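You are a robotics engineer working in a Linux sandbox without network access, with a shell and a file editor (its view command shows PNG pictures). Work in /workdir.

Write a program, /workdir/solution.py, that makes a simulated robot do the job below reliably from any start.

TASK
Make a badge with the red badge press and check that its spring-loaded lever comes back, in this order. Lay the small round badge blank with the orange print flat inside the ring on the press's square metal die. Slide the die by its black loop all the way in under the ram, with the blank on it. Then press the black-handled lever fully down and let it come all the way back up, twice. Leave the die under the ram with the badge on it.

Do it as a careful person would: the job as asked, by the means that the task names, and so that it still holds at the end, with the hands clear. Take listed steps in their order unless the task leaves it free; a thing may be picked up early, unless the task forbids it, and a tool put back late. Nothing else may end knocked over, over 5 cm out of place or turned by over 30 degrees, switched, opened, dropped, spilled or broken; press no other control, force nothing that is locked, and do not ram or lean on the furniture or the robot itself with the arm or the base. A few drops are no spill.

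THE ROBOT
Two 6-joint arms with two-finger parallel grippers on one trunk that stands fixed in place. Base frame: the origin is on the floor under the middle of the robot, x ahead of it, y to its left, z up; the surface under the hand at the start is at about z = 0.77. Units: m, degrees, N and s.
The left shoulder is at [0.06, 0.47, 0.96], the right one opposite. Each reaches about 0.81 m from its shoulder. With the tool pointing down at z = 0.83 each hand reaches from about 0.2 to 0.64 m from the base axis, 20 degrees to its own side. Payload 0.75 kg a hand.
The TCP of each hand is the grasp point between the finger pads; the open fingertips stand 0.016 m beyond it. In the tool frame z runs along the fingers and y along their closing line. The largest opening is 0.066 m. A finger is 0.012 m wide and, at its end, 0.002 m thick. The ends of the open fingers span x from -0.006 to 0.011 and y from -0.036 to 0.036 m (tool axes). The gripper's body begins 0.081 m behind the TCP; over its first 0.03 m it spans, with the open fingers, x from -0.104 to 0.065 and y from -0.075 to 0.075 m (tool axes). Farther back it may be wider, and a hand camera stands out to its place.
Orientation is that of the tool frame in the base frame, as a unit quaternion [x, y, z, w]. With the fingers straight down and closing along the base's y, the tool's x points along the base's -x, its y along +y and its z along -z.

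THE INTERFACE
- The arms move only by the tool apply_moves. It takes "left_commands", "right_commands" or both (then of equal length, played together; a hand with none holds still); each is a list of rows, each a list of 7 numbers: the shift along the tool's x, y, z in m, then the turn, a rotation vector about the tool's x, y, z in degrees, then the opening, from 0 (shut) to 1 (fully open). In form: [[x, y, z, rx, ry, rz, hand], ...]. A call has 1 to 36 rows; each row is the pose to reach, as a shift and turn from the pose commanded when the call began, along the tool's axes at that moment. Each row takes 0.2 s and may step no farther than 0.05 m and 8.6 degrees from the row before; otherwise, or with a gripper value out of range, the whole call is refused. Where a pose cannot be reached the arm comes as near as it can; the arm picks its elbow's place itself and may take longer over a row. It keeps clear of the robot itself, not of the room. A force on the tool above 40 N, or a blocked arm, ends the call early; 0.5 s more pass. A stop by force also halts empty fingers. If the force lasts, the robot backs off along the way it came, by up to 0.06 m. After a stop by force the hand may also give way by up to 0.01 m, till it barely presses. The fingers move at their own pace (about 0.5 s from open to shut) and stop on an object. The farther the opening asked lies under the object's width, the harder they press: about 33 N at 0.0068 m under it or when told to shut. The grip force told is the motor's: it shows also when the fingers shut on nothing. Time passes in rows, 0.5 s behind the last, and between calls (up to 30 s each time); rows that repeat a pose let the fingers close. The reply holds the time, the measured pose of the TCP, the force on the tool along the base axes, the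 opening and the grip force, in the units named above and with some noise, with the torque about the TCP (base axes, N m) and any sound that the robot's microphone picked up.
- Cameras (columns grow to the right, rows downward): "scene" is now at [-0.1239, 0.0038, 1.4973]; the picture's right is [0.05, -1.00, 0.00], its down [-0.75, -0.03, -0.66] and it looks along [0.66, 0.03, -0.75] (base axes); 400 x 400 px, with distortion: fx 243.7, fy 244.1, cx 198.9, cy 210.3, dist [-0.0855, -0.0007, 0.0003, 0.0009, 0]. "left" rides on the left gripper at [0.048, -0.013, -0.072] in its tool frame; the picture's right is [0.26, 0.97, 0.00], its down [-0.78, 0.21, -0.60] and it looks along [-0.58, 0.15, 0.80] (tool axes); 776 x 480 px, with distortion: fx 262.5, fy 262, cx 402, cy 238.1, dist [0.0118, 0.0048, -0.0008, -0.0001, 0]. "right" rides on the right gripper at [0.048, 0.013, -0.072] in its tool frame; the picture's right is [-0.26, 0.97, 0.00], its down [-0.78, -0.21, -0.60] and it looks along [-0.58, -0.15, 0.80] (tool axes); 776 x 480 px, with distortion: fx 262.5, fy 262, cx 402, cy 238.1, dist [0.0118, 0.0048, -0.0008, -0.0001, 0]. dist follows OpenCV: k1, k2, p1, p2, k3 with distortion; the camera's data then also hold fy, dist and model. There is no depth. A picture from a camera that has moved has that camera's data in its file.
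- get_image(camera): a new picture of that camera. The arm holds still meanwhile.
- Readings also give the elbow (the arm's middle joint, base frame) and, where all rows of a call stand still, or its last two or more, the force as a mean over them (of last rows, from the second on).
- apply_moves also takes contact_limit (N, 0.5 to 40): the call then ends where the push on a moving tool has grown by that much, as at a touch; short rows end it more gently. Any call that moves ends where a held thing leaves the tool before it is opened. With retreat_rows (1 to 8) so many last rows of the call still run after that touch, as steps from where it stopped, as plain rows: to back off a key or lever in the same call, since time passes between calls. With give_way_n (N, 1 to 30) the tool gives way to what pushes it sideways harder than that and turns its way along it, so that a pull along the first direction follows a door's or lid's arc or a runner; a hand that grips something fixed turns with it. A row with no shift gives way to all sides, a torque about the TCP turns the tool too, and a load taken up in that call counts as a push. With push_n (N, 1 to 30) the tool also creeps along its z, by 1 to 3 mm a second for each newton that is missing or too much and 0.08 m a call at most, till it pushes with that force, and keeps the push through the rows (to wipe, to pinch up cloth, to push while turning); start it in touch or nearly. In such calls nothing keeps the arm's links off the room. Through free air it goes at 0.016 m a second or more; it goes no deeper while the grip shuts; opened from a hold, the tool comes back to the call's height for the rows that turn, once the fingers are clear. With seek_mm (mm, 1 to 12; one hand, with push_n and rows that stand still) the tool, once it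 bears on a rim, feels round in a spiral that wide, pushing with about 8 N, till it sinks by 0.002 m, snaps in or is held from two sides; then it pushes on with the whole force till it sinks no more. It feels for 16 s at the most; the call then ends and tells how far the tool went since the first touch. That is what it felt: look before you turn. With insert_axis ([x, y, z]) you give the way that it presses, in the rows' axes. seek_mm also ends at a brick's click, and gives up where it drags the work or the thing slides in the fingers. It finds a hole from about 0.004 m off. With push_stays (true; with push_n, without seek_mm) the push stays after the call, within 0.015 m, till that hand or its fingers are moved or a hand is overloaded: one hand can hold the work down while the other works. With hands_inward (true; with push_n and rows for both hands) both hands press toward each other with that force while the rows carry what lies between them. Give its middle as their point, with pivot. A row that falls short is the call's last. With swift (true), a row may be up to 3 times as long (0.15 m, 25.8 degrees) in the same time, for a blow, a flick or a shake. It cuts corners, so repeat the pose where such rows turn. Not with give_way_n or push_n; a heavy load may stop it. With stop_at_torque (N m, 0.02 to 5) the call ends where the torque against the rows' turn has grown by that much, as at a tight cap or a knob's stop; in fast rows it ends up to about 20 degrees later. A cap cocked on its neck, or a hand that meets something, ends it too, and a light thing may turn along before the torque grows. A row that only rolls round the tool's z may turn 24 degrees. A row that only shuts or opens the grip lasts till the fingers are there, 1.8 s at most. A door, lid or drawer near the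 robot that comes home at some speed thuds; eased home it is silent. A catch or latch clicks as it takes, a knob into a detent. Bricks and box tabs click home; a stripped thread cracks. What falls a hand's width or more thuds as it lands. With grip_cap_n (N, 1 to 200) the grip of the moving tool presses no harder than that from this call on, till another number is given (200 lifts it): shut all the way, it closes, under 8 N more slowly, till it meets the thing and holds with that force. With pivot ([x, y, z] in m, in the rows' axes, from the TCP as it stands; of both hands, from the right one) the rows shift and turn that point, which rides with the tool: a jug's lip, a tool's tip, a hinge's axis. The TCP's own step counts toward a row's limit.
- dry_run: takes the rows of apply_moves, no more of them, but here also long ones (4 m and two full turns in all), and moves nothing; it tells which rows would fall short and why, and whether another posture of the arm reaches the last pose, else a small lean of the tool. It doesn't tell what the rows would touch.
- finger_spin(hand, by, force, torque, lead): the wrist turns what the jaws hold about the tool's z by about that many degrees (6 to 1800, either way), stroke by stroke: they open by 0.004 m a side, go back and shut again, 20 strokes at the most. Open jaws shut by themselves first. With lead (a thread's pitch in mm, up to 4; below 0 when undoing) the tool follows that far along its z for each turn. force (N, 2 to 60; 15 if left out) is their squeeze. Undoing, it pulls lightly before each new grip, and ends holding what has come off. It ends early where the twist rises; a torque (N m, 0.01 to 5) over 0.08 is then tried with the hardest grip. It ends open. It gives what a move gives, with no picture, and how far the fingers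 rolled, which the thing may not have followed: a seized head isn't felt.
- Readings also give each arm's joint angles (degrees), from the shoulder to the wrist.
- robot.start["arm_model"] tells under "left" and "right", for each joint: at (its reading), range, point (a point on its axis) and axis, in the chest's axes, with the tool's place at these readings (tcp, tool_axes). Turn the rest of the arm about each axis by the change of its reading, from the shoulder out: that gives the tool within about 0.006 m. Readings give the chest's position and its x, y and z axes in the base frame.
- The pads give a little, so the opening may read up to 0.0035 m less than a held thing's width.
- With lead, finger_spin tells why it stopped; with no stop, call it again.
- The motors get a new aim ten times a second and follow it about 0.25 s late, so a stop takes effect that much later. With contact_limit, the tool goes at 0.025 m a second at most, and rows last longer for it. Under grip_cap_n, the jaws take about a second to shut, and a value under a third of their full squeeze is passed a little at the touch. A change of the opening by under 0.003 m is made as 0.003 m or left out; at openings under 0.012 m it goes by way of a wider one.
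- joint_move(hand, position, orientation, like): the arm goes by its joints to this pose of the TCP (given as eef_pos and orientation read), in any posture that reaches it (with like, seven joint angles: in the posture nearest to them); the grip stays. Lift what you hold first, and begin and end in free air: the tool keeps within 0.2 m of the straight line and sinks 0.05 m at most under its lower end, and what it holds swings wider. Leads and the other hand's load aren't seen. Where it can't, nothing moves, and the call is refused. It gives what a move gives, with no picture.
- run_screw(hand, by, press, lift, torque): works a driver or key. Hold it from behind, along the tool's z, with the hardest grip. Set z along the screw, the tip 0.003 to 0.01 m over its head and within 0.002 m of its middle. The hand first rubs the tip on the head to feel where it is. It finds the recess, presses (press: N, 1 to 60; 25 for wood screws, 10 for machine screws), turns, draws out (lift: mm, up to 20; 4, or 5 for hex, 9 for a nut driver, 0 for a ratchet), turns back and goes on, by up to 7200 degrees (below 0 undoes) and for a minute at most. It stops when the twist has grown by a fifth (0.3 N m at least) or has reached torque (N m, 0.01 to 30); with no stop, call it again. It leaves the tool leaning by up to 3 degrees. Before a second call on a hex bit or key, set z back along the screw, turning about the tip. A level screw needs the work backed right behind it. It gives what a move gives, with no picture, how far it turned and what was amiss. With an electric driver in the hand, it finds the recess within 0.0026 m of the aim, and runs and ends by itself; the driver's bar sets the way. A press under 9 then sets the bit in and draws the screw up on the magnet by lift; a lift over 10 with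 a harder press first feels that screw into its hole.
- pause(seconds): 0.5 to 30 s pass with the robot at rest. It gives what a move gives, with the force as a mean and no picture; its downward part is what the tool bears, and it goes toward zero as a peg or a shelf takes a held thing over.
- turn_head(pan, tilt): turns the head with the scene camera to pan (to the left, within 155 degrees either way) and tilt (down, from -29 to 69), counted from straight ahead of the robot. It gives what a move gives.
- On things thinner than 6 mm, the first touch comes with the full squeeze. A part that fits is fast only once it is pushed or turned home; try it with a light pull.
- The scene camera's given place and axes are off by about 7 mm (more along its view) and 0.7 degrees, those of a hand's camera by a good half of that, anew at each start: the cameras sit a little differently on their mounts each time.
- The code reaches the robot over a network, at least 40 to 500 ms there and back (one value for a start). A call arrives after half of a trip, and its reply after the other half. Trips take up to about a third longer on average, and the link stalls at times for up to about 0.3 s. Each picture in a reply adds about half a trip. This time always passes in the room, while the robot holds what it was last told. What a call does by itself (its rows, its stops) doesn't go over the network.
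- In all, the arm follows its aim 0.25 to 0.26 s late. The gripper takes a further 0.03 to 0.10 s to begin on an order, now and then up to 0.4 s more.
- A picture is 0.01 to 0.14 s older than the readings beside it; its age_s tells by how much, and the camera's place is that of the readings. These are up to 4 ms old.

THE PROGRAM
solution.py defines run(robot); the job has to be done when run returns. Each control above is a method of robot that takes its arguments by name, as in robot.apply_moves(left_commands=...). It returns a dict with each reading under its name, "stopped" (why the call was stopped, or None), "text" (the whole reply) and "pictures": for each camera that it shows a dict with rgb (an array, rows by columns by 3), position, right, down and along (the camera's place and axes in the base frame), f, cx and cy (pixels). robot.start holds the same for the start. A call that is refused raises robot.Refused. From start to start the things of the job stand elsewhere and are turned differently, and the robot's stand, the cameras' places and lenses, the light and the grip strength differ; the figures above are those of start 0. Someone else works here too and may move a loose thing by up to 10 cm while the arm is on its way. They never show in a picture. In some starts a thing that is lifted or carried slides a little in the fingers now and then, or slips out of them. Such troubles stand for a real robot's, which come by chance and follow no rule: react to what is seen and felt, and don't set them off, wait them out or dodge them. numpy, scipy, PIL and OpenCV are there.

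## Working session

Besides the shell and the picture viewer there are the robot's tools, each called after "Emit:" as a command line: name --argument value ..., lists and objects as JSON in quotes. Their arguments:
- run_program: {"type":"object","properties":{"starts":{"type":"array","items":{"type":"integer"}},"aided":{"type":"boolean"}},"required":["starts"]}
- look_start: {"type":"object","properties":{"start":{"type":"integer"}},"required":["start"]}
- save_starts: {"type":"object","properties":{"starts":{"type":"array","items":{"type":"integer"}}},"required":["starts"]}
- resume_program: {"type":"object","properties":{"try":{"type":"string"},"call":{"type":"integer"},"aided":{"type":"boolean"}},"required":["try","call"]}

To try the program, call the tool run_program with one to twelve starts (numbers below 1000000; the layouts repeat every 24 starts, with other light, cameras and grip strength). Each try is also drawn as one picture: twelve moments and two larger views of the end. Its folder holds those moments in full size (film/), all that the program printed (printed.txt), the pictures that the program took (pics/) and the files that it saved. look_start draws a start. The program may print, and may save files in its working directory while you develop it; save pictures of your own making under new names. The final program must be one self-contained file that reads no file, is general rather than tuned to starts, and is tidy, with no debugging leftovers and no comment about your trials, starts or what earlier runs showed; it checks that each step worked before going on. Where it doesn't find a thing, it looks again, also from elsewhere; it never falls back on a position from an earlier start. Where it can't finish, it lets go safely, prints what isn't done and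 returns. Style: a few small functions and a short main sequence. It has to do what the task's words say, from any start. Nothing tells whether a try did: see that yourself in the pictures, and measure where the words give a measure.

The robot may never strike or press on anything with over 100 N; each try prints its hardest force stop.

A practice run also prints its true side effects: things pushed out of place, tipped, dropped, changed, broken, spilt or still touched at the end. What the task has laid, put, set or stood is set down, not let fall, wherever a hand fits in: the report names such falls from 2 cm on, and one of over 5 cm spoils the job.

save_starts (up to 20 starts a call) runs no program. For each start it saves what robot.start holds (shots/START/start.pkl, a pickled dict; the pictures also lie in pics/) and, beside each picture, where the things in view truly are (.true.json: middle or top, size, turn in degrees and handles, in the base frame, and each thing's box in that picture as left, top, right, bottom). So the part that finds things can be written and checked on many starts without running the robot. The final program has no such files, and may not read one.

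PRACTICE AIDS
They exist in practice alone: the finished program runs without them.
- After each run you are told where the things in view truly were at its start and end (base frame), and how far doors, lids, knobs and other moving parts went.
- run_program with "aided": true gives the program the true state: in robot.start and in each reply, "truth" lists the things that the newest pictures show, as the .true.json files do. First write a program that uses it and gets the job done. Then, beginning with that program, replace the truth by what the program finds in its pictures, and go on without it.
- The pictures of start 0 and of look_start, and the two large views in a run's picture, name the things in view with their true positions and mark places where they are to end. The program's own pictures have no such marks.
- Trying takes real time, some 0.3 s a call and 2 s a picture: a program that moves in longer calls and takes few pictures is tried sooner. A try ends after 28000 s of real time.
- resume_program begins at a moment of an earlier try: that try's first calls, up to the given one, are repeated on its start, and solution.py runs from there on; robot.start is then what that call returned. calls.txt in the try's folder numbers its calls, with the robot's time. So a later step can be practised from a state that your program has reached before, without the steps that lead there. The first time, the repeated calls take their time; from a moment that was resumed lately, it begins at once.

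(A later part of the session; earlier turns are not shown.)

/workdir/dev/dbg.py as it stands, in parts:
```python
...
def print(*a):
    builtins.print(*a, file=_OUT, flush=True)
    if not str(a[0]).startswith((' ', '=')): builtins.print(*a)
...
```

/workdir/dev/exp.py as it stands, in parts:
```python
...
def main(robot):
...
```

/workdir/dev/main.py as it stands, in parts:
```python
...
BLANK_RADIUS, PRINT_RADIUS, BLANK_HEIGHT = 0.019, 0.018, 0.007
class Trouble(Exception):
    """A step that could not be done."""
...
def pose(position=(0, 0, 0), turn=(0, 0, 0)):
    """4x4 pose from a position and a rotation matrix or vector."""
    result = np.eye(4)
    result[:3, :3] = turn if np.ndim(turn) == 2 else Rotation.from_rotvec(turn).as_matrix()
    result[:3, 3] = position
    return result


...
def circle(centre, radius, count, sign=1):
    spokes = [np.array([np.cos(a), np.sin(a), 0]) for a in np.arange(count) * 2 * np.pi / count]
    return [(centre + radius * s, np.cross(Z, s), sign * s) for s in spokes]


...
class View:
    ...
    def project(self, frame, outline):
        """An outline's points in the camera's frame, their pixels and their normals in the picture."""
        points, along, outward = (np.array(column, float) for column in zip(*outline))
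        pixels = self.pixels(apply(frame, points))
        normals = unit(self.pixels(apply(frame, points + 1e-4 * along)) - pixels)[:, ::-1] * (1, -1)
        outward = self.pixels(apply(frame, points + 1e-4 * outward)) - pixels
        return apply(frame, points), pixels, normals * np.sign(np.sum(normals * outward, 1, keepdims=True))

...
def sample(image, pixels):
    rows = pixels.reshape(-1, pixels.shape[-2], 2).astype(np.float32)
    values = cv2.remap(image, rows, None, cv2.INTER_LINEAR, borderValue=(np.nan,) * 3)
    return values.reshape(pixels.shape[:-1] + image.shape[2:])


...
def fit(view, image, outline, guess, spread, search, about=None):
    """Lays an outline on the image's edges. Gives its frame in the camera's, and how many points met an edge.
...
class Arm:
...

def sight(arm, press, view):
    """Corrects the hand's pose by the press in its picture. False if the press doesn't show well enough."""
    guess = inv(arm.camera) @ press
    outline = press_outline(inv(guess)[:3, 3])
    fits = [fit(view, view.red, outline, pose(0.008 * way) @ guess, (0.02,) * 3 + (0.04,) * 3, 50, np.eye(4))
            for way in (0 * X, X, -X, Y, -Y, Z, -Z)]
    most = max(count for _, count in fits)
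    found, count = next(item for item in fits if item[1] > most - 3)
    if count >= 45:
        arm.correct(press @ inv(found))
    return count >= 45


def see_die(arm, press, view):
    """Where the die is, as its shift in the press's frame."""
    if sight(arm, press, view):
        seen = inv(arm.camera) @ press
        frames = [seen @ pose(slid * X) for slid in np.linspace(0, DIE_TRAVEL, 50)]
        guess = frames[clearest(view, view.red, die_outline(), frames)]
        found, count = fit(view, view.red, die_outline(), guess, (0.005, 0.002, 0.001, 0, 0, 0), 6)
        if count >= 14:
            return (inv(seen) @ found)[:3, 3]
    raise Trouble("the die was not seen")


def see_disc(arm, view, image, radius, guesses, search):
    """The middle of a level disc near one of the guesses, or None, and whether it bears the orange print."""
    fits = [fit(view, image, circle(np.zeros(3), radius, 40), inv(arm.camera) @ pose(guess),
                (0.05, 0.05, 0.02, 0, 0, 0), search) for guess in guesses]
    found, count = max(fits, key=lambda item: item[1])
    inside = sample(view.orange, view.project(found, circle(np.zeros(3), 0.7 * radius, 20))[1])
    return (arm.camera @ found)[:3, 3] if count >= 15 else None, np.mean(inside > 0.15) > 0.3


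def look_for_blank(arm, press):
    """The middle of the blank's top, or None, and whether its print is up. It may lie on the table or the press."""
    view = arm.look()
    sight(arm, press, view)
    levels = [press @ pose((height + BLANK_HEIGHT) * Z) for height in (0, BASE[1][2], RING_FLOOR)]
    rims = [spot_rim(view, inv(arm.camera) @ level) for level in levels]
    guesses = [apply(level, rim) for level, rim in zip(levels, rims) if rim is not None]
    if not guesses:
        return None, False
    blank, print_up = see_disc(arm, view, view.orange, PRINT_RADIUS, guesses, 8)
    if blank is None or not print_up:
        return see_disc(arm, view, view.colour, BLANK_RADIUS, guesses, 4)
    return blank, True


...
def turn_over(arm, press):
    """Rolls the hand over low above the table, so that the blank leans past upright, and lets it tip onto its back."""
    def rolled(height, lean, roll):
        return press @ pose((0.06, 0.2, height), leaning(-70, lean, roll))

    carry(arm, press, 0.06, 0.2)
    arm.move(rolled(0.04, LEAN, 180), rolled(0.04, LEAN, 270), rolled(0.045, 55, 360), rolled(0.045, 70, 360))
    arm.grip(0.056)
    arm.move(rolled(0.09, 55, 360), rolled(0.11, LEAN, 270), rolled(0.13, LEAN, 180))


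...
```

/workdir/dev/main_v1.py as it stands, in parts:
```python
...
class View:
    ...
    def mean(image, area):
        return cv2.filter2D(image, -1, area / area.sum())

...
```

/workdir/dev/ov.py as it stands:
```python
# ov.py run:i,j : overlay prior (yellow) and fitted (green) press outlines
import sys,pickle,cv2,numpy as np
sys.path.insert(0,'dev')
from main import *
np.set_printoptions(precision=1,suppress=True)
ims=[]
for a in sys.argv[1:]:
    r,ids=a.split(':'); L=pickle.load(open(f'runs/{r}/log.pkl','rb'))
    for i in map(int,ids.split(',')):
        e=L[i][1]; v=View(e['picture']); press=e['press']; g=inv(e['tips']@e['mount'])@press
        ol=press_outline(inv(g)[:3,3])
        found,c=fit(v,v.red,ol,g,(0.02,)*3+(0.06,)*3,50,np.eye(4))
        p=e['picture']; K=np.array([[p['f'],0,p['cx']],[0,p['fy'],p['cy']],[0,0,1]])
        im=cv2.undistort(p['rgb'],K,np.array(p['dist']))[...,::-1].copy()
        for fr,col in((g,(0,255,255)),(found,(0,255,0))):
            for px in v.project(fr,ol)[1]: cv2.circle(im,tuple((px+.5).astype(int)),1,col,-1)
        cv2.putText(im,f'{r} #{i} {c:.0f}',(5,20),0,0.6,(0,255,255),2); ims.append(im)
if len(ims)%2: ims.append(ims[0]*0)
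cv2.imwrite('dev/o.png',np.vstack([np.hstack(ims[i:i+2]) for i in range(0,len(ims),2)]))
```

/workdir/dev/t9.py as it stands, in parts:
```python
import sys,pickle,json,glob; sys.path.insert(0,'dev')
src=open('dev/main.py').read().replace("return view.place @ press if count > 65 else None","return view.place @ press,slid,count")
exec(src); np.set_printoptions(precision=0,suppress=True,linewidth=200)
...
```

```bash
cd /workdir && cat > dev/show.sh <<'EOF'
#!/bin/bash
sed -e 's/F \[[^]]*\]//' -e 's/TRUE die \[[^]]*\] [-0-9.]* slid/T/' -e 's/lever -0.0//' -e 's/\[\([0-9]*, \)\{6\}/[../' runs/$1/debug.txt | cut -c1-${2:-140}
EOF
chmod +x dev/show.sh; dev/show.sh 014_start4 | awk '/== turn_over/{f=1} f' | grep -v "look #\|look_for_blank\|sight"
```

```text
== turn_over
   t 30 tips [121.8 120.8  13.9] gap 36.7  T 0.0  blank [114. 125.  12.] tilt 0 
   t 37 tips [ 60.9 200.5  18.8] gap 36.7  T 0.0  blank [ 53. 204.  18.] tilt 1 
   t 45 tips [ 58.  199.   39.8] gap 36.7  T 0.0  blank [ 60. 203.  43.] tilt 54 
   t 53 tips [ 61.4 199.9  48. ] gap 36.7  T 0.0  blank [ 60. 196.  55.] tilt 100 
   t 56 tips [ 61.  200.7  45.3] gap 36.7  T 0.0  blank [ 59. 198.  53.] tilt 113 
   t 58 tips [ 60.4 200.6  45. ] gap 55.6  T 0.0  blank [ 42. 241.   3.] tilt 180 
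   t 66 tips [ 57.3 199.3 101.5] gap 55.6  T 0.0  blank [ 42. 241.   3.] tilt 180 
   t 73 tips [ 58.2 199.2 129.6] gap 55.6  T 0.0  blank [ 42. 241.   3.] tilt 180 
lay_blank: the blank had to be turned over first
== let_go
   t 74 tips [ 58.3 198.8 130.6] gap 65.5  T 0.0  blank [ 42. 241.   3.] tilt 180 
   t 82 tips [  0.7 154.2 191.5] gap 65.5  T 0.0  blank [ 42. 241.   3.] tilt 180 
   t 83 tips [  0.2 149.6 192.6] gap 65.5  T 0.0  blank [ 42. 241.   3.] tilt 180 
== find_blank
   t 85 tips [ -2.  154.9 193.5] gap 65.5  T 0.0  blank [ 42. 241.   3.] tilt 180 
   t 86 tips [ -2.8 150.3 189.5] gap 65.5  T 0.0  blank [ 42. 241.   3.] tilt 180 
   t 91 tips [  0.6 289.8 195.3] gap 65.5  T 0.0  blank [ 42. 241.   3.] tilt 180 
  see_disc [0, 0, 0] (None, False)
  see_disc [40, 40, 40] (array([ 42.2, 242.5,   9.8]), False)
   t 98 tips [ 45.9 239.9  80.1] gap 65.5  T 0.0  blank [ 42. 241.   3.] tilt 180 
  see_disc [0, 0, 0] (None, False)
  see_disc [30, 21, 14] (array([ 41.4, 244.2,   7.7]), False)
== pick_up
   t 100 tips [ 46.8 240.1  80.4] gap 55.6  T 0.0  blank [ 42. 241.   3.] tilt 180 
   t 105 tips [ 45.5 242.4  26.7] gap 55.6  T 0.0  blank [ 42. 241.   3.] tilt 180 
  see_disc [0, 0] (None, False)
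  see_disc [32, 12] (array([ 40.8, 244.4,   8.4]), False)
   t 107 tips [ 44.9 242.8  23.8] gap 55.6  T 0.0  blank [ 42. 241.   3.] tilt 180 
   t 109 tips [ 45.2 241.6   5.9] gap 55.6  T 0.0  blank [ 42. 241.   3.] tilt 180 
   t 111 tips [ 46.1 239.8   6.3] gap 36.7  T 0.0  blank [ 42. 240.   4.] tilt 180 
== turn_over
   t 113 tips [ 45.4 239.5  19.2] gap 36.7  T 0.0  blank [ 41. 240.  16.] tilt 180 
   t 116 tips [ 61.2 200.8  20.5] gap 36.7  T 0.0  blank [ 57. 202.  17.] tilt 180 
   t 124 tips [ 59.8 200.2  39.4] gap 36.7  T 0.0  blank [ 65. 201.  40.] tilt 124 
   t 132 tips [ 60.8 200.4  44.9] gap 36.7  T 0.0  blank [ 62. 197.  50.] tilt 81 
   t 134 tips [ 59.5 200.2  43.5] gap 36.7  T 0.0  blank [ 60. 198.  49.] tilt 69 
   t 136 tips [ 59.3 200.2  43.4] gap 55.6  T 0.0  blank [ 50. 223.   4.] tilt 0 
   t 144 tips [ 59.8 199.7  99.6] gap 55.6  T 0.0  blank [ 50. 223.   4.] tilt 0 
   t 151 tips [ 58.8 198.5 128.6] gap 55.6  T 0.0  blank [ 50. 223.   4.] tilt 0 
lay_blank: the blank had to be turned over first
== let_go
   t 152 tips [ 58.8 198.8 129. ] gap 65.8  T 0.0  blank [ 50. 223.   4.] tilt 0 
   t 160 tips [  0.1 152.  190.9] gap 65.8  T 0.0  blank [ 50. 223.   4.] tilt 0 
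   t 161 tips [ -1.1 149.6 190.4] gap 65.8  T 0.0  blank [ 50. 223.   4.] tilt 0 
== find_blank
   t 163 tips [ -0.7 150.9 189.9] gap 65.8  T 0.0  blank [ 50. 223.   4.] tilt 0 
   t 164 tips [ -1.4 150.7 187.6] gap 65.8  T 0.0  blank [ 50. 223.   4.] tilt 0 
   t 169 tips [  0.5 291.1 194.3] gap 65.8  T 0.0  blank [ 50. 223.   4.] tilt 0 
  see_disc [26, 24, 21] (array([ 50.3, 224.4,   9.3]), True)
   t 176 tips [ 53.3 221.7  78.2] gap 65.8  T 0.0  blank [ 50. 223.   4.] tilt 0 
  see_disc [27, 24, 24] (array([ 49. , 224.9,   4.8]), True)
== pick_up
   t 178 tips [ 55.2 220.3  79.5] gap 55.6  T 0.0  blank [ 50. 223.   4.] tilt 0 
   t 183 tips [ 51.7 221.5  23.3] gap 55.6  T 0.0  blank [ 50. 223.   4.] tilt 0 
  see_disc [32, 30] (array([ 48.9, 225.4,   4.7]), True)
   t 185 tips [ 52.7 222.3  19.4] gap 55.6  T 0.0  blank [ 50. 223.   4.] tilt 0 
   t 187 tips [ 54.4 223.2   6.2] gap 55.9  T 0.0  blank [ 50. 223.   4.] tilt 0 
   t 189 tips [ 54.7 220.9   6. ] gap 36.4  T 0.0  blank [ 50. 222.   4.] tilt 0 
== set_in_ring
   t 191 tips [ 54.4 223.5  16.3] gap 36.4  T 0.0  blank [ 50. 225.  14.] tilt 0 
   t 195 tips [ -0.6 110.5  18.8] gap 36.4  T 0.0  blank [ -4. 114.  12.] tilt 2 
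   t 198 tips [ -1.  111.3  59.9] gap 36.4  T 0.0  blank [ -5. 115.  52.] tilt 3 
   t 201 tips [-0.1 90.3 61.4] gap 0.0  T 0.0  blank [ -8. 110.   4.] tilt 0 stopped in row 5 (left hand): the held thing left the tool; the
lay_blank: the arm was stopped (stopped in row 5 (left hand): the held thing left the tool; the commanded pose is now the measured one)
== let_go
   t 202 tips [-0.7 90.2 61.1] gap 17.9  T 0.0  blank [ -8. 110.   4.] tilt 0 
   t 209 tips [ -0.8 151.8 197.3] gap 17.9  T 0.0  blank [ -8. 110.   4.] tilt 0 
== find_blank
   t 211 tips [ -0.4 154.8 198.9] gap 65.8  T 0.0  blank [ -8. 110.   4.] tilt 0 
   t 212 tips [  0.3 151.2 200.1] gap 65.8  T 0.0  blank [ -8. 110.   4.] tilt 0 
  see_disc [22, 21, 21] (array([ -7.2, 110.7,   9.5]), True)
   t 218 tips [ -3.3 107.5  86.3] gap 65.8  T 0.0  blank [ -8. 110.   4.] tilt 0 
  see_disc [20, 23, 24] (array([ -7.9, 113.6,   6.6]), True)
== pick_up
   t 221 tips [ -1.7 106.5  87.4] gap 55.9  T 0.0  blank [ -8. 110.   4.] tilt 0 
   t 226 tips [ -3.7 106.2  31.4] gap 55.9  T 0.0  blank [ -8. 110.   4.] tilt 0 
   t 227 tips [ -3.4 109.5  27.6] gap 55.9  T 0.0  blank [ -8. 110.   4.] tilt 0 
   t 228 tips [ -4.2 110.8  25.6] gap 55.9  T 0.0  blank [ -8. 110.   4.] tilt 0 
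  see_disc [27, 27] (array([ -8.6, 114.4,   3.7]), True)
   t 230 tips [ -5.6 111.6  19. ] gap 55.9  T 0.0  blank [ -8. 110.   4.] tilt 0 
   t 232 tips [ -4.2 109.6   4.9] gap 55.6  T 0.0  blank [ -8. 110.   4.] tilt 0 
   t 235 tips [ -4.7 107.1   4.6] gap 36.4  T 0.0  blank [ -9. 108.   4.] tilt 0 
== set_in_ring
   t 237 tips [ -4.1 106.3  23.3] gap 36.4  T 0.0  blank [ -8. 107.  22.] tilt 1 
   t 238 tips [  1.2 109.2  19.6] gap 36.4  T 0.0  blank [ -4. 110.  18.] tilt 0 
   t 242 tips [  3.4 108.2  68.3] gap 36.4  T 0.0  blank [ -2. 110.  66.] tilt 0 
   t 247 tips [-1.5  0.5 62.1] gap 36.4  T 0.0  blank [-5.  3. 60.] tilt 1 
  see_die [..28, 28] [0.3 0.4 0.8]
  see_disc [27, 28] (array([-4.5,  3.1, 64.8]), True)
  ring_offset [..28, 28, 27, 28] [-4.9  2.7 19.1]
   t 249 tips [ 4.4 -5.5 58.4] gap 36.4  T 0.0  blank [ 0.  2. 54.] tilt 1 
   t 250 tips [ 5.3 -6.9 59.1] gap 36.4  T 0.0  blank [ 1.  0. 54.] tilt 1 
  see_die [..26, 24] [0.2 0.5 0.7]
  see_disc [28, 28] (array([ 1.4,  0.9, 60.1]), True)
  ring_offset [..26, 24, 28, 28] [ 1.3  0.4 14.4]
   t 252 tips [ 4.  -6.7 48.4] gap 36.4  T 0.0  blank [-1.  0. 44.] tilt 1 
  see_die [..57, 26] [0.7 0.3 1. ]
  see_disc [31, 16] (array([ 0.2,  0.2, 49.4]), True)
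  ring_offset [..57, 26, 31, 16] [-0.6 -0.1  3.4]
   t 255 tips [ 4.5 -6.1 47.7] gap 50.4  T 0.0  blank [-1.  1. 41.] tilt 0 
   t 257 tips [ 6.4 -7.2 81.5] gap 50.4  T 0.0  blank [-1.  1. 41.] tilt 0 
== lies_in_ring
   t 258 tips [ 1.  -0.3 82.9] gap 50.4  T 0.0  blank [-1.  1. 41.] tilt 0 
  see_die [..51, 27] [0.1 0.2 0.5]
  see_disc [24, 22] (array([-0.4,  0.4, 46.7]), True)
  ring_offset [..51, 27, 24, 22] [-0.5  0.1  1.2]
```

```bash
cd /workdir && sed -i 's/ -e .s\/\\\[\\(\[0-9\]\*, .*\/. runs/ runs/' dev/show.sh; cat dev/show.sh; dev/show.sh 014_start6 170 | awk '/== set_in_ring/{f=1} f' | grep -v "look_for_blank" | head -90;  dev/show.sh 014_start4 170 | grep "sight" | tail -8
```

```text
#!/bin/bash
sed -e 's/F \[[^]]*\]//' -e 's/TRUE die \[[^]]*\] [-0-9.]* slid/T/' -e 's/lever -0.0//' runs/$1/debug.txt | cut -c1-${2:-140}
== set_in_ring
   t 185 tips [ 59.5 216.3  22.3] gap 36.7  T 0.0  blank [ 55. 221.  18.] tilt 0 
   t 188 tips [ -0.2 109.2  21.6] gap 36.7  T 0.0  blank [ -3. 114.  17.] tilt 0 
   t 190 tips [ -1.4 107.8  63.1] gap 36.7  T 0.0  blank [ -4. 112.  60.] tilt 1 
   t 195 tips [-1.9  0.3 61.6] gap 36.7  T 0.0  blank [-3.  4. 59.] tilt 1 
 look #17 left
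  sight [52, 52, 52, 52, 52, 52, 52] True jump [ 3.9 -3.3  1.7] tips [ 2.  -3.  63.3] turn [-1.3 -0.1  0.2]
  see_die [52, 52, 52, 52, 52, 52, 52, 25] [0.2 0.1 0.8]
  see_disc [24, 26] (array([-2.4,  4.1, 64.2]), True)
  ring_offset [52, 52, 52, 52, 52, 52, 52, 25, 24, 26] [-2.6  4.  18.4]
   t 196 tips [ 4.4 -6.3 56.9] gap 36.7  T 0.0  blank [-1.  1. 52.] tilt 1 
   t 197 tips [ 5.2 -7.  58. ] gap 36.7  T 0.0  blank [ 0.  0. 53.] tilt 0 
   t 198 tips [ 3.  -5.8 54.8] gap 36.7  T 0.0  blank [-2.  2. 50.] tilt 1 
   t 198 tips [ 3.5 -6.2 55.7] gap 36.7  T 0.0  blank [-2.  1. 51.] tilt 1 
   t 199 tips [ 5.2 -8.5 60.8] gap 36.7  T 0.0  blank [ 0. -1. 56.] tilt 0 
   t 200 tips [ 2.6 -7.4 58.5] gap 36.7  T 0.0  blank [-3.  0. 54.] tilt 0 
 look #18 left
  sight [50, 50, 51, 51, 50, 50, 50] True jump [ 1.  -0.1  0.5] tips [ 3.6 -7.5 59. ] turn [-1.2 -0.2  0.4]
  see_die [50, 50, 51, 51, 50, 50, 50, 22] [0.7 0.1 0.8]
  see_disc [30, 30] (array([-0.8, -0.4, 59.8]), True)
  ring_offset [50, 50, 51, 51, 50, 50, 50, 22, 30, 30] [-1.5 -0.5 14. ]
   t 202 tips [ 4.2 -7.  48.5] gap 36.7  T 0.0  blank [-2.  0. 43.] tilt 1 
 look #19 left
  sight [45, 45, 45, 45, 45, 47, 20] False jump [0. 0. 0.] tips [ 4.2 -7.  48.5] turn [-1.2 -0.2  0.4]
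lay_blank: the die was not seen
== let_go
   t 203 tips [ 5.4 -7.3 62.9] gap 36.7  T 0.0  blank [-1.  0. 58.] tilt 1 
   t 209 tips [  0.5 118.7  66.8] gap 36.7  T 0.0  blank [ -7. 127.  61.] tilt 0 
   t 212 tips [  0.3 120.8  10.1] gap 36.7  T 0.0  blank [ -7. 130.   4.] tilt 0 
   t 214 tips [  1.  119.6  11.1] gap 54.6  T 0.0  blank [ -7. 130.   4.] tilt 0 
   t 221 tips [  0.1 149.4 192.8] gap 54.6  T 0.0  blank [ -7. 130.   4.] tilt 0 
 look #20 left
  sight [78, 78, 78, 78, 78, 78, 78] True jump [-3.7  4.3 -2.9] tips [ -3.6 153.8 189.9] turn [-1.7 -0.2  0.1]
== find_blank
   t 224 tips [ -3.3 155.4 190.8] gap 65.7  T 0.0  blank [ -7. 130.   4.] tilt 0 
   t 225 tips [ -1.  149.4 191.1] gap 65.7  T 0.0  blank [ -7. 130.   4.] tilt 0 
 look #21 left
  sight [88, 88, 88, 88, 88, 88, 88] True jump [ 0.2 -0.1  0.6] tips [ -0.8 149.2 191.7] turn [-1.8 -0.2  0. ]
  see_disc [30, 29, 25] (array([ -5.9, 130.1,   6.8]), True)
   t 229 tips [ -4.8 126.8  76.3] gap 65.7  T 0.0  blank [ -7. 130.   4.] tilt 0 
 look #22 left
  sight [32, 32, 31, 31, 32, 31, 32] False jump [0. 0. 0.] tips [ -4.8 126.8  76.3] turn [-1.8 -0.2  0. ]
  see_disc [30, 29, 29] (array([ -8. , 130.5,   5.3]), True)
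== pick_up
   t 231 tips [ -5.8 126.7  74.8] gap 55.6  T 0.0  blank [ -7. 130.   4.] tilt 0 
   t 234 tips [ -6.5 127.8  22.2] gap 55.6  T 0.0  blank [ -7. 130.   4.] tilt 0 
 look #23 left
  sight [15, 15, 14, 14, 14, 17, 14] False jump [0. 0. 0.] tips [ -6.5 127.8  22.2] turn [-1.8 -0.2  0. ]
  see_disc [31, 30] (array([ -8.7, 131. ,   7.1]), True)
   t 236 tips [ -4.4 127.8   8.2] gap 55.6  T 0.0  blank [ -7. 130.   4.] tilt 0 
   t 239 tips [ -3.5 125.    8. ] gap 36.5  T 0.0  blank [ -7. 129.   4.] tilt 0 
== set_in_ring
   t 241 tips [ -1.7 127.   22.8] gap 36.5  T 0.0  blank [ -5. 131.  18.] tilt 0 
   t 243 tips [  0.9 110.6  21.8] gap 36.5  T 0.0  blank [ -3. 114.  18.] tilt 1 
   t 246 tips [  1.3 108.8  65.7] gap 36.5  T 0.0  blank [ -2. 112.  62.] tilt 0 
   t 250 tips [ 0.3  1.2 60.8] gap 36.5  T 0.0  blank [-3.  4. 58.] tilt 1 
 look #24 left
  sight [54, 54, 54, 54, 53, 54, 26] True jump [ 1.3 -2.9  1.5] tips [ 1.6 -1.7 62.3] turn [-2.3 -0.   0.2]
  see_die [54, 54, 54, 54, 53, 54, 26, 25] [-0.4  0.6  0.5]
  see_disc [25, 26] (array([-2.3,  4.8, 63.5]), True)
  ring_offset [54, 54, 54, 54, 53, 54, 26, 25, 25, 26] [-1.9  4.2 17.9]
   t 251 tips [ 3.5 -6.  57.7] gap 36.5  T 0.0  blank [ 0. -1. 53.] tilt 1 
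   t 252 tips [ 2.7 -6.2 58.2] gap 36.5  T 0.0  blank [-1. -1. 54.] tilt 1 
   t 253 tips [ 2.5 -6.3 58.1] gap 36.5  T 0.0  blank [-1. -1. 54.] tilt 1 
   t 254 tips [ 2.4 -6.7 59.5] gap 36.5  T 0.0  blank [-1. -1. 55.] tilt 1 
   t 255 tips [ 3.4 -6.6 60.1] gap 36.5  T 0.0  blank [ 0. -1. 55.] tilt 1 
   t 256 tips [ 3.8 -6.8 59.9] gap 36.5  T 0.0  blank [ 0. -1. 55.] tilt 1 
 look #25 left
  sight [51, 51, 51, 51, 51, 51, 51] True jump [ 0.7 -0.5  0.2] tips [ 4.4 -7.3 60.2] turn [-1.9 -0.1  0.2]
  see_die [51, 51, 51, 51, 51, 51, 51, 22] [-0.1  0.5  0.8]
  see_disc [31, 32] (array([ 0.5, -0.7, 60.9]), True)
  ring_offset [51, 51, 51, 51, 51, 51, 51, 22, 31, 32] [ 0.6 -1.2 15.1]
   t 257 tips [ 3.8 -6.6 50.3] gap 36.5  T 0.0  blank [-1. -1. 46.] tilt 1 
 look #26 left
  sight [45, 47, 45, 45, 47, 27, 25] False jump [0. 0. 0.] tips [ 3.8 -6.6 50.3] turn [-1.9 -0.1  0.2]
lay_blank: the die was not seen
== let_go
   t 259 tips [ 5.8 -6.  64.9] gap 36.5  T 0.0  blank [ 1.  0. 61.] tilt 1 
   t 264 tips [  1.9 118.6  67.4] gap 36.5  T 0.0  blank [ -4. 125.  62.] tilt 0 
   t 267 tips [  0.5 121.1   9.2] gap 36.5  T 0.0  blank [ -5. 128.   4.] tilt 0 
   t 269 tips [  2.  122.4   9.8] gap 54.5  T 0.0  blank [ -5. 128.   4.] tilt 0 
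   t 276 tips [  1.6 150.3 195.1] gap 54.5  T 0.0  blank [ -5. 128.   4.] tilt 0 
 look #27 left
  sight [81, 81, 81, 81, 81, 81, 81] True jump [-2.4  3.5 -2.1] tips [ -0.8 153.8 193. ] turn [-1.8 -0.2  0.1]
== find_blank
   t 278 tips [ -0.6 153.6 194.4] gap 65.5  T 0.0  blank [ -5. 128.   4.] tilt 0 
   t 279 tips [  2.7 149.9 193.7] gap 65.5  T 0.0  blank [ -5. 128.   4.] tilt 0 
 look #28 left
  sight [87, 87, 87, 88, 87, 87, 87] True jump [-0.1  0.   0.1] tips [  2.6 149.9 193.8] turn [-1.9 -0.2  0. ]
  see_disc [27, 29, 27] (array([ -3.8, 129.2,   8.9]), True)
  sight [77, 79, 79, 78, 80, 78, 78] True jump [-0.1  3.  -0.2] tips [ -0.8 154.8 197.1] turn [ 0.2 -0.8 -1.8]
  sight [83, 84, 83, 82, 82, 83, 83] True jump [ 0.4  0.4 -1.3] tips [  0.7 151.6 198.8] turn [ 0.  -0.8 -1.9]
  sight [29, 28, 29, 29, 28, 29, 28] False jump [0. 0. 0.] tips [ -3.3 107.5  86.3] turn [ 0.  -0.8 -1.9]
  sight [16, 16, 16, 16, 17, 16, 17] False jump [0. 0. 0.] tips [ -4.2 110.8  25.6] turn [ 0.  -0.8 -1.9]
  sight [61, 61, 61, 61, 61, 49, 28] True jump [ 1.2 -4.6  2.3] tips [-0.2 -4.2 64.5] turn [-0.2 -0.8 -2.1]
  sight [60, 60, 60, 60, 60, 60, 26] True jump [0.3 0.5 0.2] tips [ 5.6 -6.4 59.3] turn [-0.1 -1.  -1.8]
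  sight [57, 57, 57, 57, 57, 57, 57] True jump [ 0.4 -0.5  0.3] tips [ 4.4 -7.2 48.7] turn [ 0.6 -0.8 -1.8]
  sight [72, 72, 73, 73, 72, 73, 51] True jump [-1.   1.  -0.5] tips [ 0.1  0.7 82.4] turn [ 0.  -0.8 -1.9]
```

```bash
cd /workdir && python3 dev/ov.py 014_start6:17,19,21,22
```

```text
(no output)
```

View /workdir/dev/o.png

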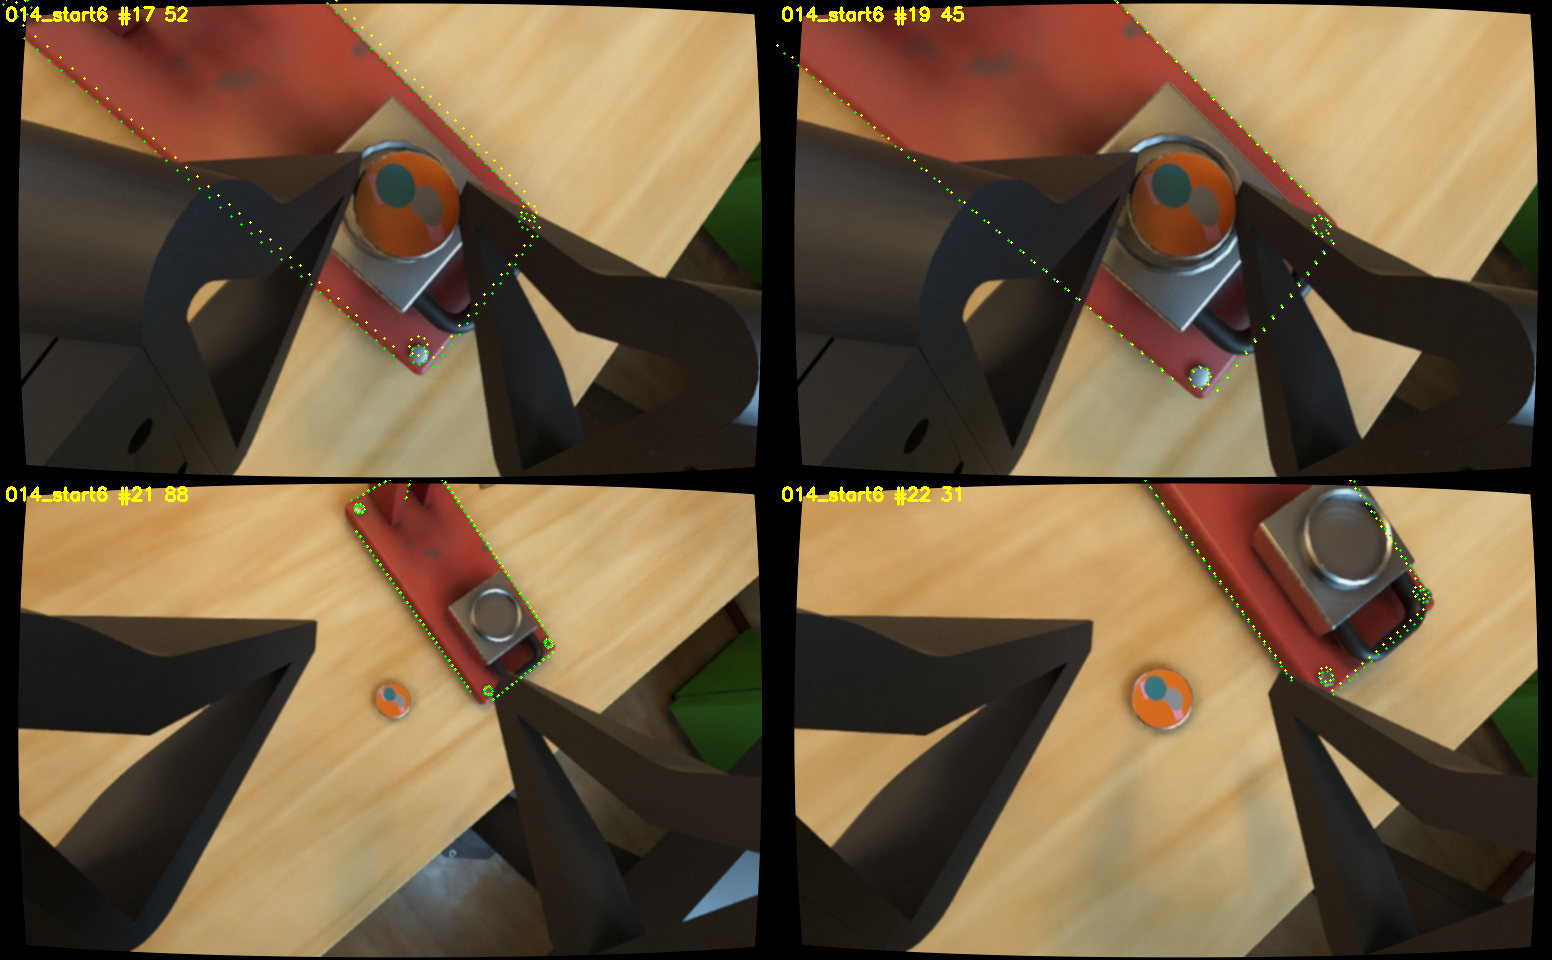

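```bash
cd /workdir && python3 - <<'EOF'
s=open('dev/main.py').read()
def rep(a,b,n=1):
    global s
    assert s.count(a)==n,(s.count(a),a)
    s=s.replace(a,b)
rep('def sight(arm, press, view):','def sight(arm, press, view, least=55):')
rep('count >= 45','count >= least',2)
rep('''    if sight(arm, press, view):
        seen =''','''    if sight(arm, press, view, least=35):
        seen =''')
i=s.index('def see_disc('); j=s.index('def look_for_blank(')
s=s[:i]+'''def see_disc(arm, view, image, radius, guesses, search):
    """The middle of a level disc near one of the guesses, or None, and whether it bears the orange print."""
    best, most = None, 15
    for guess in guesses:
        found, count = fit(view, image, circle(np.zeros(3), radius, 40), inv(arm.camera) @ pose(guess),
                           (0.05, 0.05, 0.02, 0, 0, 0), search)
        if count > most and abs((arm.camera @ found)[2, 3] - guess[2]) < 0.02:
            best, most = found, count
    if best is None:
        return None, False
    inside = sample(view.orange, view.project(best, circle(np.zeros(3), 0.7 * radius, 20))[1])
    return (arm.camera @ best)[:3, 3], np.mean(inside > 0.15) > 0.3


'''+s[j:]
rep('''    if not guesses:
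        return None, False
    blank, print_up = see_disc(arm, view, view.orange, PRINT_RADIUS, guesses, 8)
    if blank is None or not print_up:
        return see_disc(arm, view, view.colour, BLANK_RADIUS, guesses, 4)
    return blank, True
''','''    blank, print_up = see_disc(arm, view, view.orange, PRINT_RADIUS, guesses, 8)
    return (blank, True) if print_up else see_disc(arm, view, view.colour, BLANK_RADIUS, guesses, 4)
''')
rep('''    if blank is None or not print_up:
        raise Trouble("the blank's print''','''    if not print_up:
        raise Trouble("the blank's print''')
rep('rolled(0.045, 55, 360), rolled(0.045, 70, 360))','rolled(0.04, 55, 360), rolled(0.042, 73, 360))')
open('dev/main.py','w').write(s)
EOF
cat dev/main.py dev/dbg.py > solution.py
```

```text
(no output)
```

Emit:
run_program --starts '[4,5,6,9,10,12,13,14]' --aided true

```text
start 4: the program ran to its end; ended at 295 s after 118 calls; force stops 0; side effects: badge press was pushed out of place; picture: runs/015_start4/film.png
truly, at the start (base frame, m): badge blank middle [0.585, 0.172, 0.774], turned 147.0 degrees; badge die top [0.47, 0.05, 0.806], turned -90.0 degrees; badge die middle [0.464, 0.05, 0.798], slid to 0.0 (shut 0.0, open 0.095); badge press lever middle [0.559, 0.05, 0.955], turned to -0.0 degrees (shut 0.0, open 60.0)
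truly, at the end (base frame, m): badge blank middle [0.649, 0.046, 0.811], turned 133.0 degrees; badge die top [0.65, 0.046, 0.806], turned -87.0 degrees; badge die middle [0.644, 0.045, 0.798], slid to 0.094 (shut 0.0, open 0.095); badge press lever middle [0.645, 0.045, 0.955], turned to -0.0 degrees (shut 0.0, open 60.0); badge press middle [0.611, 0.044, 0.832], turned -87.0 degrees
truly, parts that move: badge die slides from 0 (shut) to 95 (open) mm: 0 at the start, 0 to 95 on the way, 94 at the end; badge press lever turns from 0 (shut) to 60 (open) degrees: -0 at the start, -0 to 56 on the way, -0 at the end
slide_die: the die was not seen
slide_die: the die is not all the way in
Done: the badge is on the die under the ram, and the lever came back up twice.

start 5: the program ran to its end; ended at 219 s after 90 calls; force stops 0; side effects: none; picture: runs/015_start5/film.png
truly, at the start (base frame, m): badge blank middle [0.581, 0.231, 0.774], turned 12.0 degrees; badge die top [0.47, 0.05, 0.806], turned -90.0 degrees; badge die middle [0.464, 0.05, 0.798], slid to 0.0 (shut 0.0, open 0.095); badge press lever middle [0.559, 0.05, 0.955], turned to -0.0 degrees (shut 0.0, open 60.0); taper candle middle [0.633, -0.355, 1.103], turned 90.0 degrees; taper candle middle [0.73, -0.34, 1.148], turned 90.0 degrees
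truly, at the end (base frame, m): badge blank middle [0.564, 0.051, 0.811], turned -10.0 degrees; badge die top [0.564, 0.05, 0.806], turned -90.0 degrees; badge die middle [0.558, 0.05, 0.798], slid to 0.0942 (shut 0.0, open 0.095); badge press lever middle [0.559, 0.05, 0.955], turned to -0.0 degrees (shut 0.0, open 60.0); badge press middle [0.525, 0.05, 0.832], turned -90.0 degrees; taper candle middle [0.633, -0.355, 1.103], turned 90.0 degrees; taper candle middle [0.73, -0.34, 1.148], turned 90.0 degrees
truly, parts that move: badge die slides from 0 (shut) to 95 (open) mm: 0 at the start, 0 to 95 on the way, 94.2 at the end; badge press lever turns from 0 (shut) to 60 (open) degrees: -0 at the start, -0 to 56.2 on the way, -0 at the end
slide_die: the arm was stopped (stopped in row 4 (left hand): the held thing left the tool; the commanded pose is now the measured one)
Done: the badge is on the die under the ram, and the lever came back up twice.

start 6: the program ran to its end; ended at 260 s after 125 calls; force stops 0; side effects: badge press was pushed out of place; badge press die was not taken as far as it goes; picture: runs/015_start6/film.png
truly, at the start (base frame, m): badge blank middle [0.604, 0.241, 0.774], turned 3.0 degrees; badge die top [0.52, 0.0, 0.806], turned -90.0 degrees; badge die middle [0.514, 0.0, 0.798], slid to 0.0 (shut 0.0, open 0.095); badge press lever middle [0.609, 0.0, 0.955], turned to -0.0 degrees (shut 0.0, open 60.0); taper candle middle [0.683, -0.405, 1.103], turned 90.0 degrees
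truly, at the end (base frame, m): badge blank middle [0.632, -0.007, 0.811], turned -17.0 degrees; badge die top [0.634, -0.007, 0.806], turned -88.0 degrees; badge die middle [0.628, -0.008, 0.798], slid to 0.0332 (shut 0.0, open 0.095); badge press lever middle [0.689, -0.005, 0.955], turned to -0.0 degrees (shut 0.0, open 60.0); badge press middle [0.656, -0.007, 0.832], turned -88.0 degrees; taper candle middle [0.683, -0.405, 1.103], turned 90.0 degrees
truly, parts that move: badge die slides from 0 (shut) to 95 (open) mm: 0 at the start, 0 to 33.2 on the way, 33.2 at the end; badge press lever turns from 0 (shut) to 60 (open) degrees: -0 at the start, -0 to -0 on the way, -0 at the end
slide_die: the die was not seen
slide_die: a place is out of reach
slide_die: a place is out of reach
slide_die: a place is out of reach
slide_die: a place is out of reach
slide_die: a place is out of reach
slide_die: a place is out of reach
Gave up, as a place is out of reach. Not done: slide the die in; work the lever once; work it a second time; check the die and take the hand away.

start 9: the program ran to its end; ended at 205 s after 80 calls; force stops 0; side effects: none; picture: runs/015_start9/film.png
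truly, at the start (base frame, m): badge blank middle [0.537, 0.283, 0.774], turned 167.0 degrees; badge die top [0.47, 0.05, 0.806], turned -90.0 degrees; badge die middle [0.464, 0.05, 0.798], slid to 0.0 (shut 0.0, open 0.095); badge press lever middle [0.559, 0.05, 0.955], turned to -0.0 degrees (shut 0.0, open 60.0); taper candle middle [0.633, -0.355, 1.103], turned 90.0 degrees; taper candle middle [0.73, -0.34, 1.148], turned 90.0 degrees; taper candle middle [0.744, -0.437, 1.103], turned 90.0 degrees
truly, at the end (base frame, m): badge blank middle [0.554, 0.057, 0.811], turned 138.0 degrees; badge die top [0.553, 0.056, 0.806], turned -94.0 degrees; badge die middle [0.547, 0.056, 0.798], slid to 0.0939 (shut 0.0, open 0.095); badge press lever middle [0.548, 0.056, 0.955], turned to -0.0 degrees (shut 0.0, open 60.0); badge press middle [0.515, 0.058, 0.832], turned -94.0 degrees; taper candle middle [0.633, -0.355, 1.103], turned 90.0 degrees; taper candle middle [0.73, -0.34, 1.148], turned 90.0 degrees; taper candle middle [0.744, -0.437, 1.103], turned 90.0 degrees
truly, parts that move: badge die slides from 0 (shut) to 95 (open) mm: 0 at the start, 0 to 95 on the way, 93.9 at the end; badge press lever turns from 0 (shut) to 60 (open) degrees: -0 at the start, -0 to 56.1 on the way, -0 at the end
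Done: the badge is on the die under the ram, and the lever came back up twice.

start 10: the program ran to its end; ended at 191 s after 82 calls; force stops 0; side effects: none; picture: runs/015_start10/film.png
truly, at the start (base frame, m): badge blank middle [0.492, 0.187, 0.774], turned 35.0 degrees; badge die top [0.47, 0.0, 0.806], turned -90.0 degrees; badge die middle [0.464, 0.0, 0.798], slid to 0.0 (shut 0.0, open 0.095); badge press lever middle [0.559, 0.0, 0.955], turned to -0.0 degrees (shut 0.0, open 60.0)
truly, at the end (base frame, m): badge blank middle [0.561, 0.005, 0.811], turned 16.0 degrees; badge die top [0.56, 0.004, 0.806], turned -93.0 degrees; badge die middle [0.554, 0.004, 0.798], slid to 0.0941 (shut 0.0, open 0.095); badge press lever middle [0.555, 0.004, 0.955], turned to -0.0 degrees (shut 0.0, open 60.0); badge press middle [0.521, 0.006, 0.832], turned -93.0 degrees
truly, parts that move: badge die slides from 0 (shut) to 95 (open) mm: 0 at the start, 0 to 95 on the way, 94.1 at the end; badge press lever turns from 0 (shut) to 60 (open) degrees: -0 at the start, -0 to 56.1 on the way, -0 at the end
Done: the badge is on the die under the ram, and the lever came back up twice.

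start 12: the program ran to its end; ended at 268 s after 103 calls; force stops 0; side effects: none; picture: runs/015_start12/film.png
truly, at the start (base frame, m): badge blank middle [0.566, 0.191, 0.774], turned -28.0 degrees; badge die top [0.47, 0.0, 0.806], turned -90.0 degrees; badge die middle [0.464, 0.0, 0.798], slid to 0.0 (shut 0.0, open 0.095); badge press lever middle [0.559, 0.0, 0.955], turned to -0.0 degrees (shut 0.0, open 60.0); taper candle middle [0.633, -0.405, 1.103], turned 90.0 degrees; taper candle middle [0.73, -0.39, 1.148], turned 90.0 degrees; taper candle middle [0.744, -0.487, 1.103], turned 90.0 degrees
truly, at the end (base frame, m): badge blank middle [0.564, 0.001, 0.811], turned -56.0 degrees; badge die top [0.564, 0.0, 0.806], turned -90.0 degrees; badge die middle [0.558, 0.0, 0.798], slid to 0.0939 (shut 0.0, open 0.095); badge press lever middle [0.559, 0.0, 0.955], turned to -0.0 degrees (shut 0.0, open 60.0); badge press middle [0.525, 0.0, 0.832], turned -90.0 degrees; taper candle middle [0.633, -0.405, 1.103], turned 90.0 degrees; taper candle middle [0.73, -0.39, 1.148], turned 90.0 degrees; taper candle middle [0.744, -0.487, 1.103], turned 90.0 degrees
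truly, parts that move: badge die slides from 0 (shut) to 95 (open) mm: 0 at the start, 0 to 95 on the way, 93.9 at the end; badge press lever turns from 0 (shut) to 60 (open) degrees: -0 at the start, -0 to 56.1 on the way, -0 at the end
lay_blank: the blank is no longer where it was
Done: the badge is on the die under the ram, and the lever came back up twice.

start 13: the program ran to its end; ended at 189 s after 85 calls; force stops 0; side effects: none; picture: runs/015_start13/film.png
truly, at the start (base frame, m): badge blank middle [0.544, 0.244, 0.774], turned 122.0 degrees; badge die top [0.47, 0.05, 0.806], turned -90.0 degrees; badge die middle [0.464, 0.05, 0.798], slid to 0.0 (shut 0.0, open 0.095); badge press lever middle [0.559, 0.05, 0.955], turned to -0.0 degrees (shut 0.0, open 60.0); taper candle middle [0.633, -0.355, 1.103], turned 90.0 degrees; taper candle middle [0.73, -0.34, 1.148], turned 90.0 degrees
truly, at the end (base frame, m): badge blank middle [0.563, 0.048, 0.811], turned 98.0 degrees; badge die top [0.564, 0.05, 0.806], turned -90.0 degrees; badge die middle [0.558, 0.05, 0.798], slid to 0.0937 (shut 0.0, open 0.095); badge press lever middle [0.559, 0.05, 0.955], turned to -0.0 degrees (shut 0.0, open 60.0); badge press middle [0.525, 0.05, 0.832], turned -90.0 degrees; taper candle middle [0.633, -0.355, 1.103], turned 90.0 degrees; taper candle middle [0.73, -0.34, 1.148], turned 90.0 degrees
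truly, parts that move: badge die slides from 0 (shut) to 95 (open) mm: 0 at the start, 0 to 95 on the way, 93.7 at the end; badge press lever turns from 0 (shut) to 60 (open) degrees: -0 at the start, -0 to 56.2 on the way, -0 at the end
Done: the badge is on the die under the ram, and the lever came back up twice.

start 14: the program ran to its end; ended at 205 s after 86 calls; force stops 0; side effects: none; picture: runs/015_start14/film.png
truly, at the start (base frame, m): badge blank middle [0.541, 0.24, 0.774], turned -112.0 degrees; badge die top [0.47, 0.0, 0.806], turned -90.0 degrees; badge die middle [0.464, 0.0, 0.798], slid to 0.0 (shut 0.0, open 0.095); badge press lever middle [0.559, 0.0, 0.955], turned to -0.0 degrees (shut 0.0, open 60.0)
truly, at the end (base frame, m): badge blank middle [0.562, 0.003, 0.811], turned -138.0 degrees; badge die top [0.561, 0.002, 0.806], turned -91.0 degrees; badge die middle [0.556, 0.002, 0.798], slid to 0.0931 (shut 0.0, open 0.095); badge press lever middle [0.557, 0.002, 0.955], turned to -0.0 degrees (shut 0.0, open 60.0); badge press middle [0.523, 0.003, 0.832], turned -91.0 degrees
truly, parts that move: badge die slides from 0 (shut) to 95 (open) mm: 0 at the start, 0 to 93.7 on the way, 93.1 at the end; badge press lever turns from 0 (shut) to 60 (open) degrees: -0 at the start, -0 to 55.9 on the way, -0 at the end
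Done: the badge is on the die under the ram, and the lever came back up twice.
```

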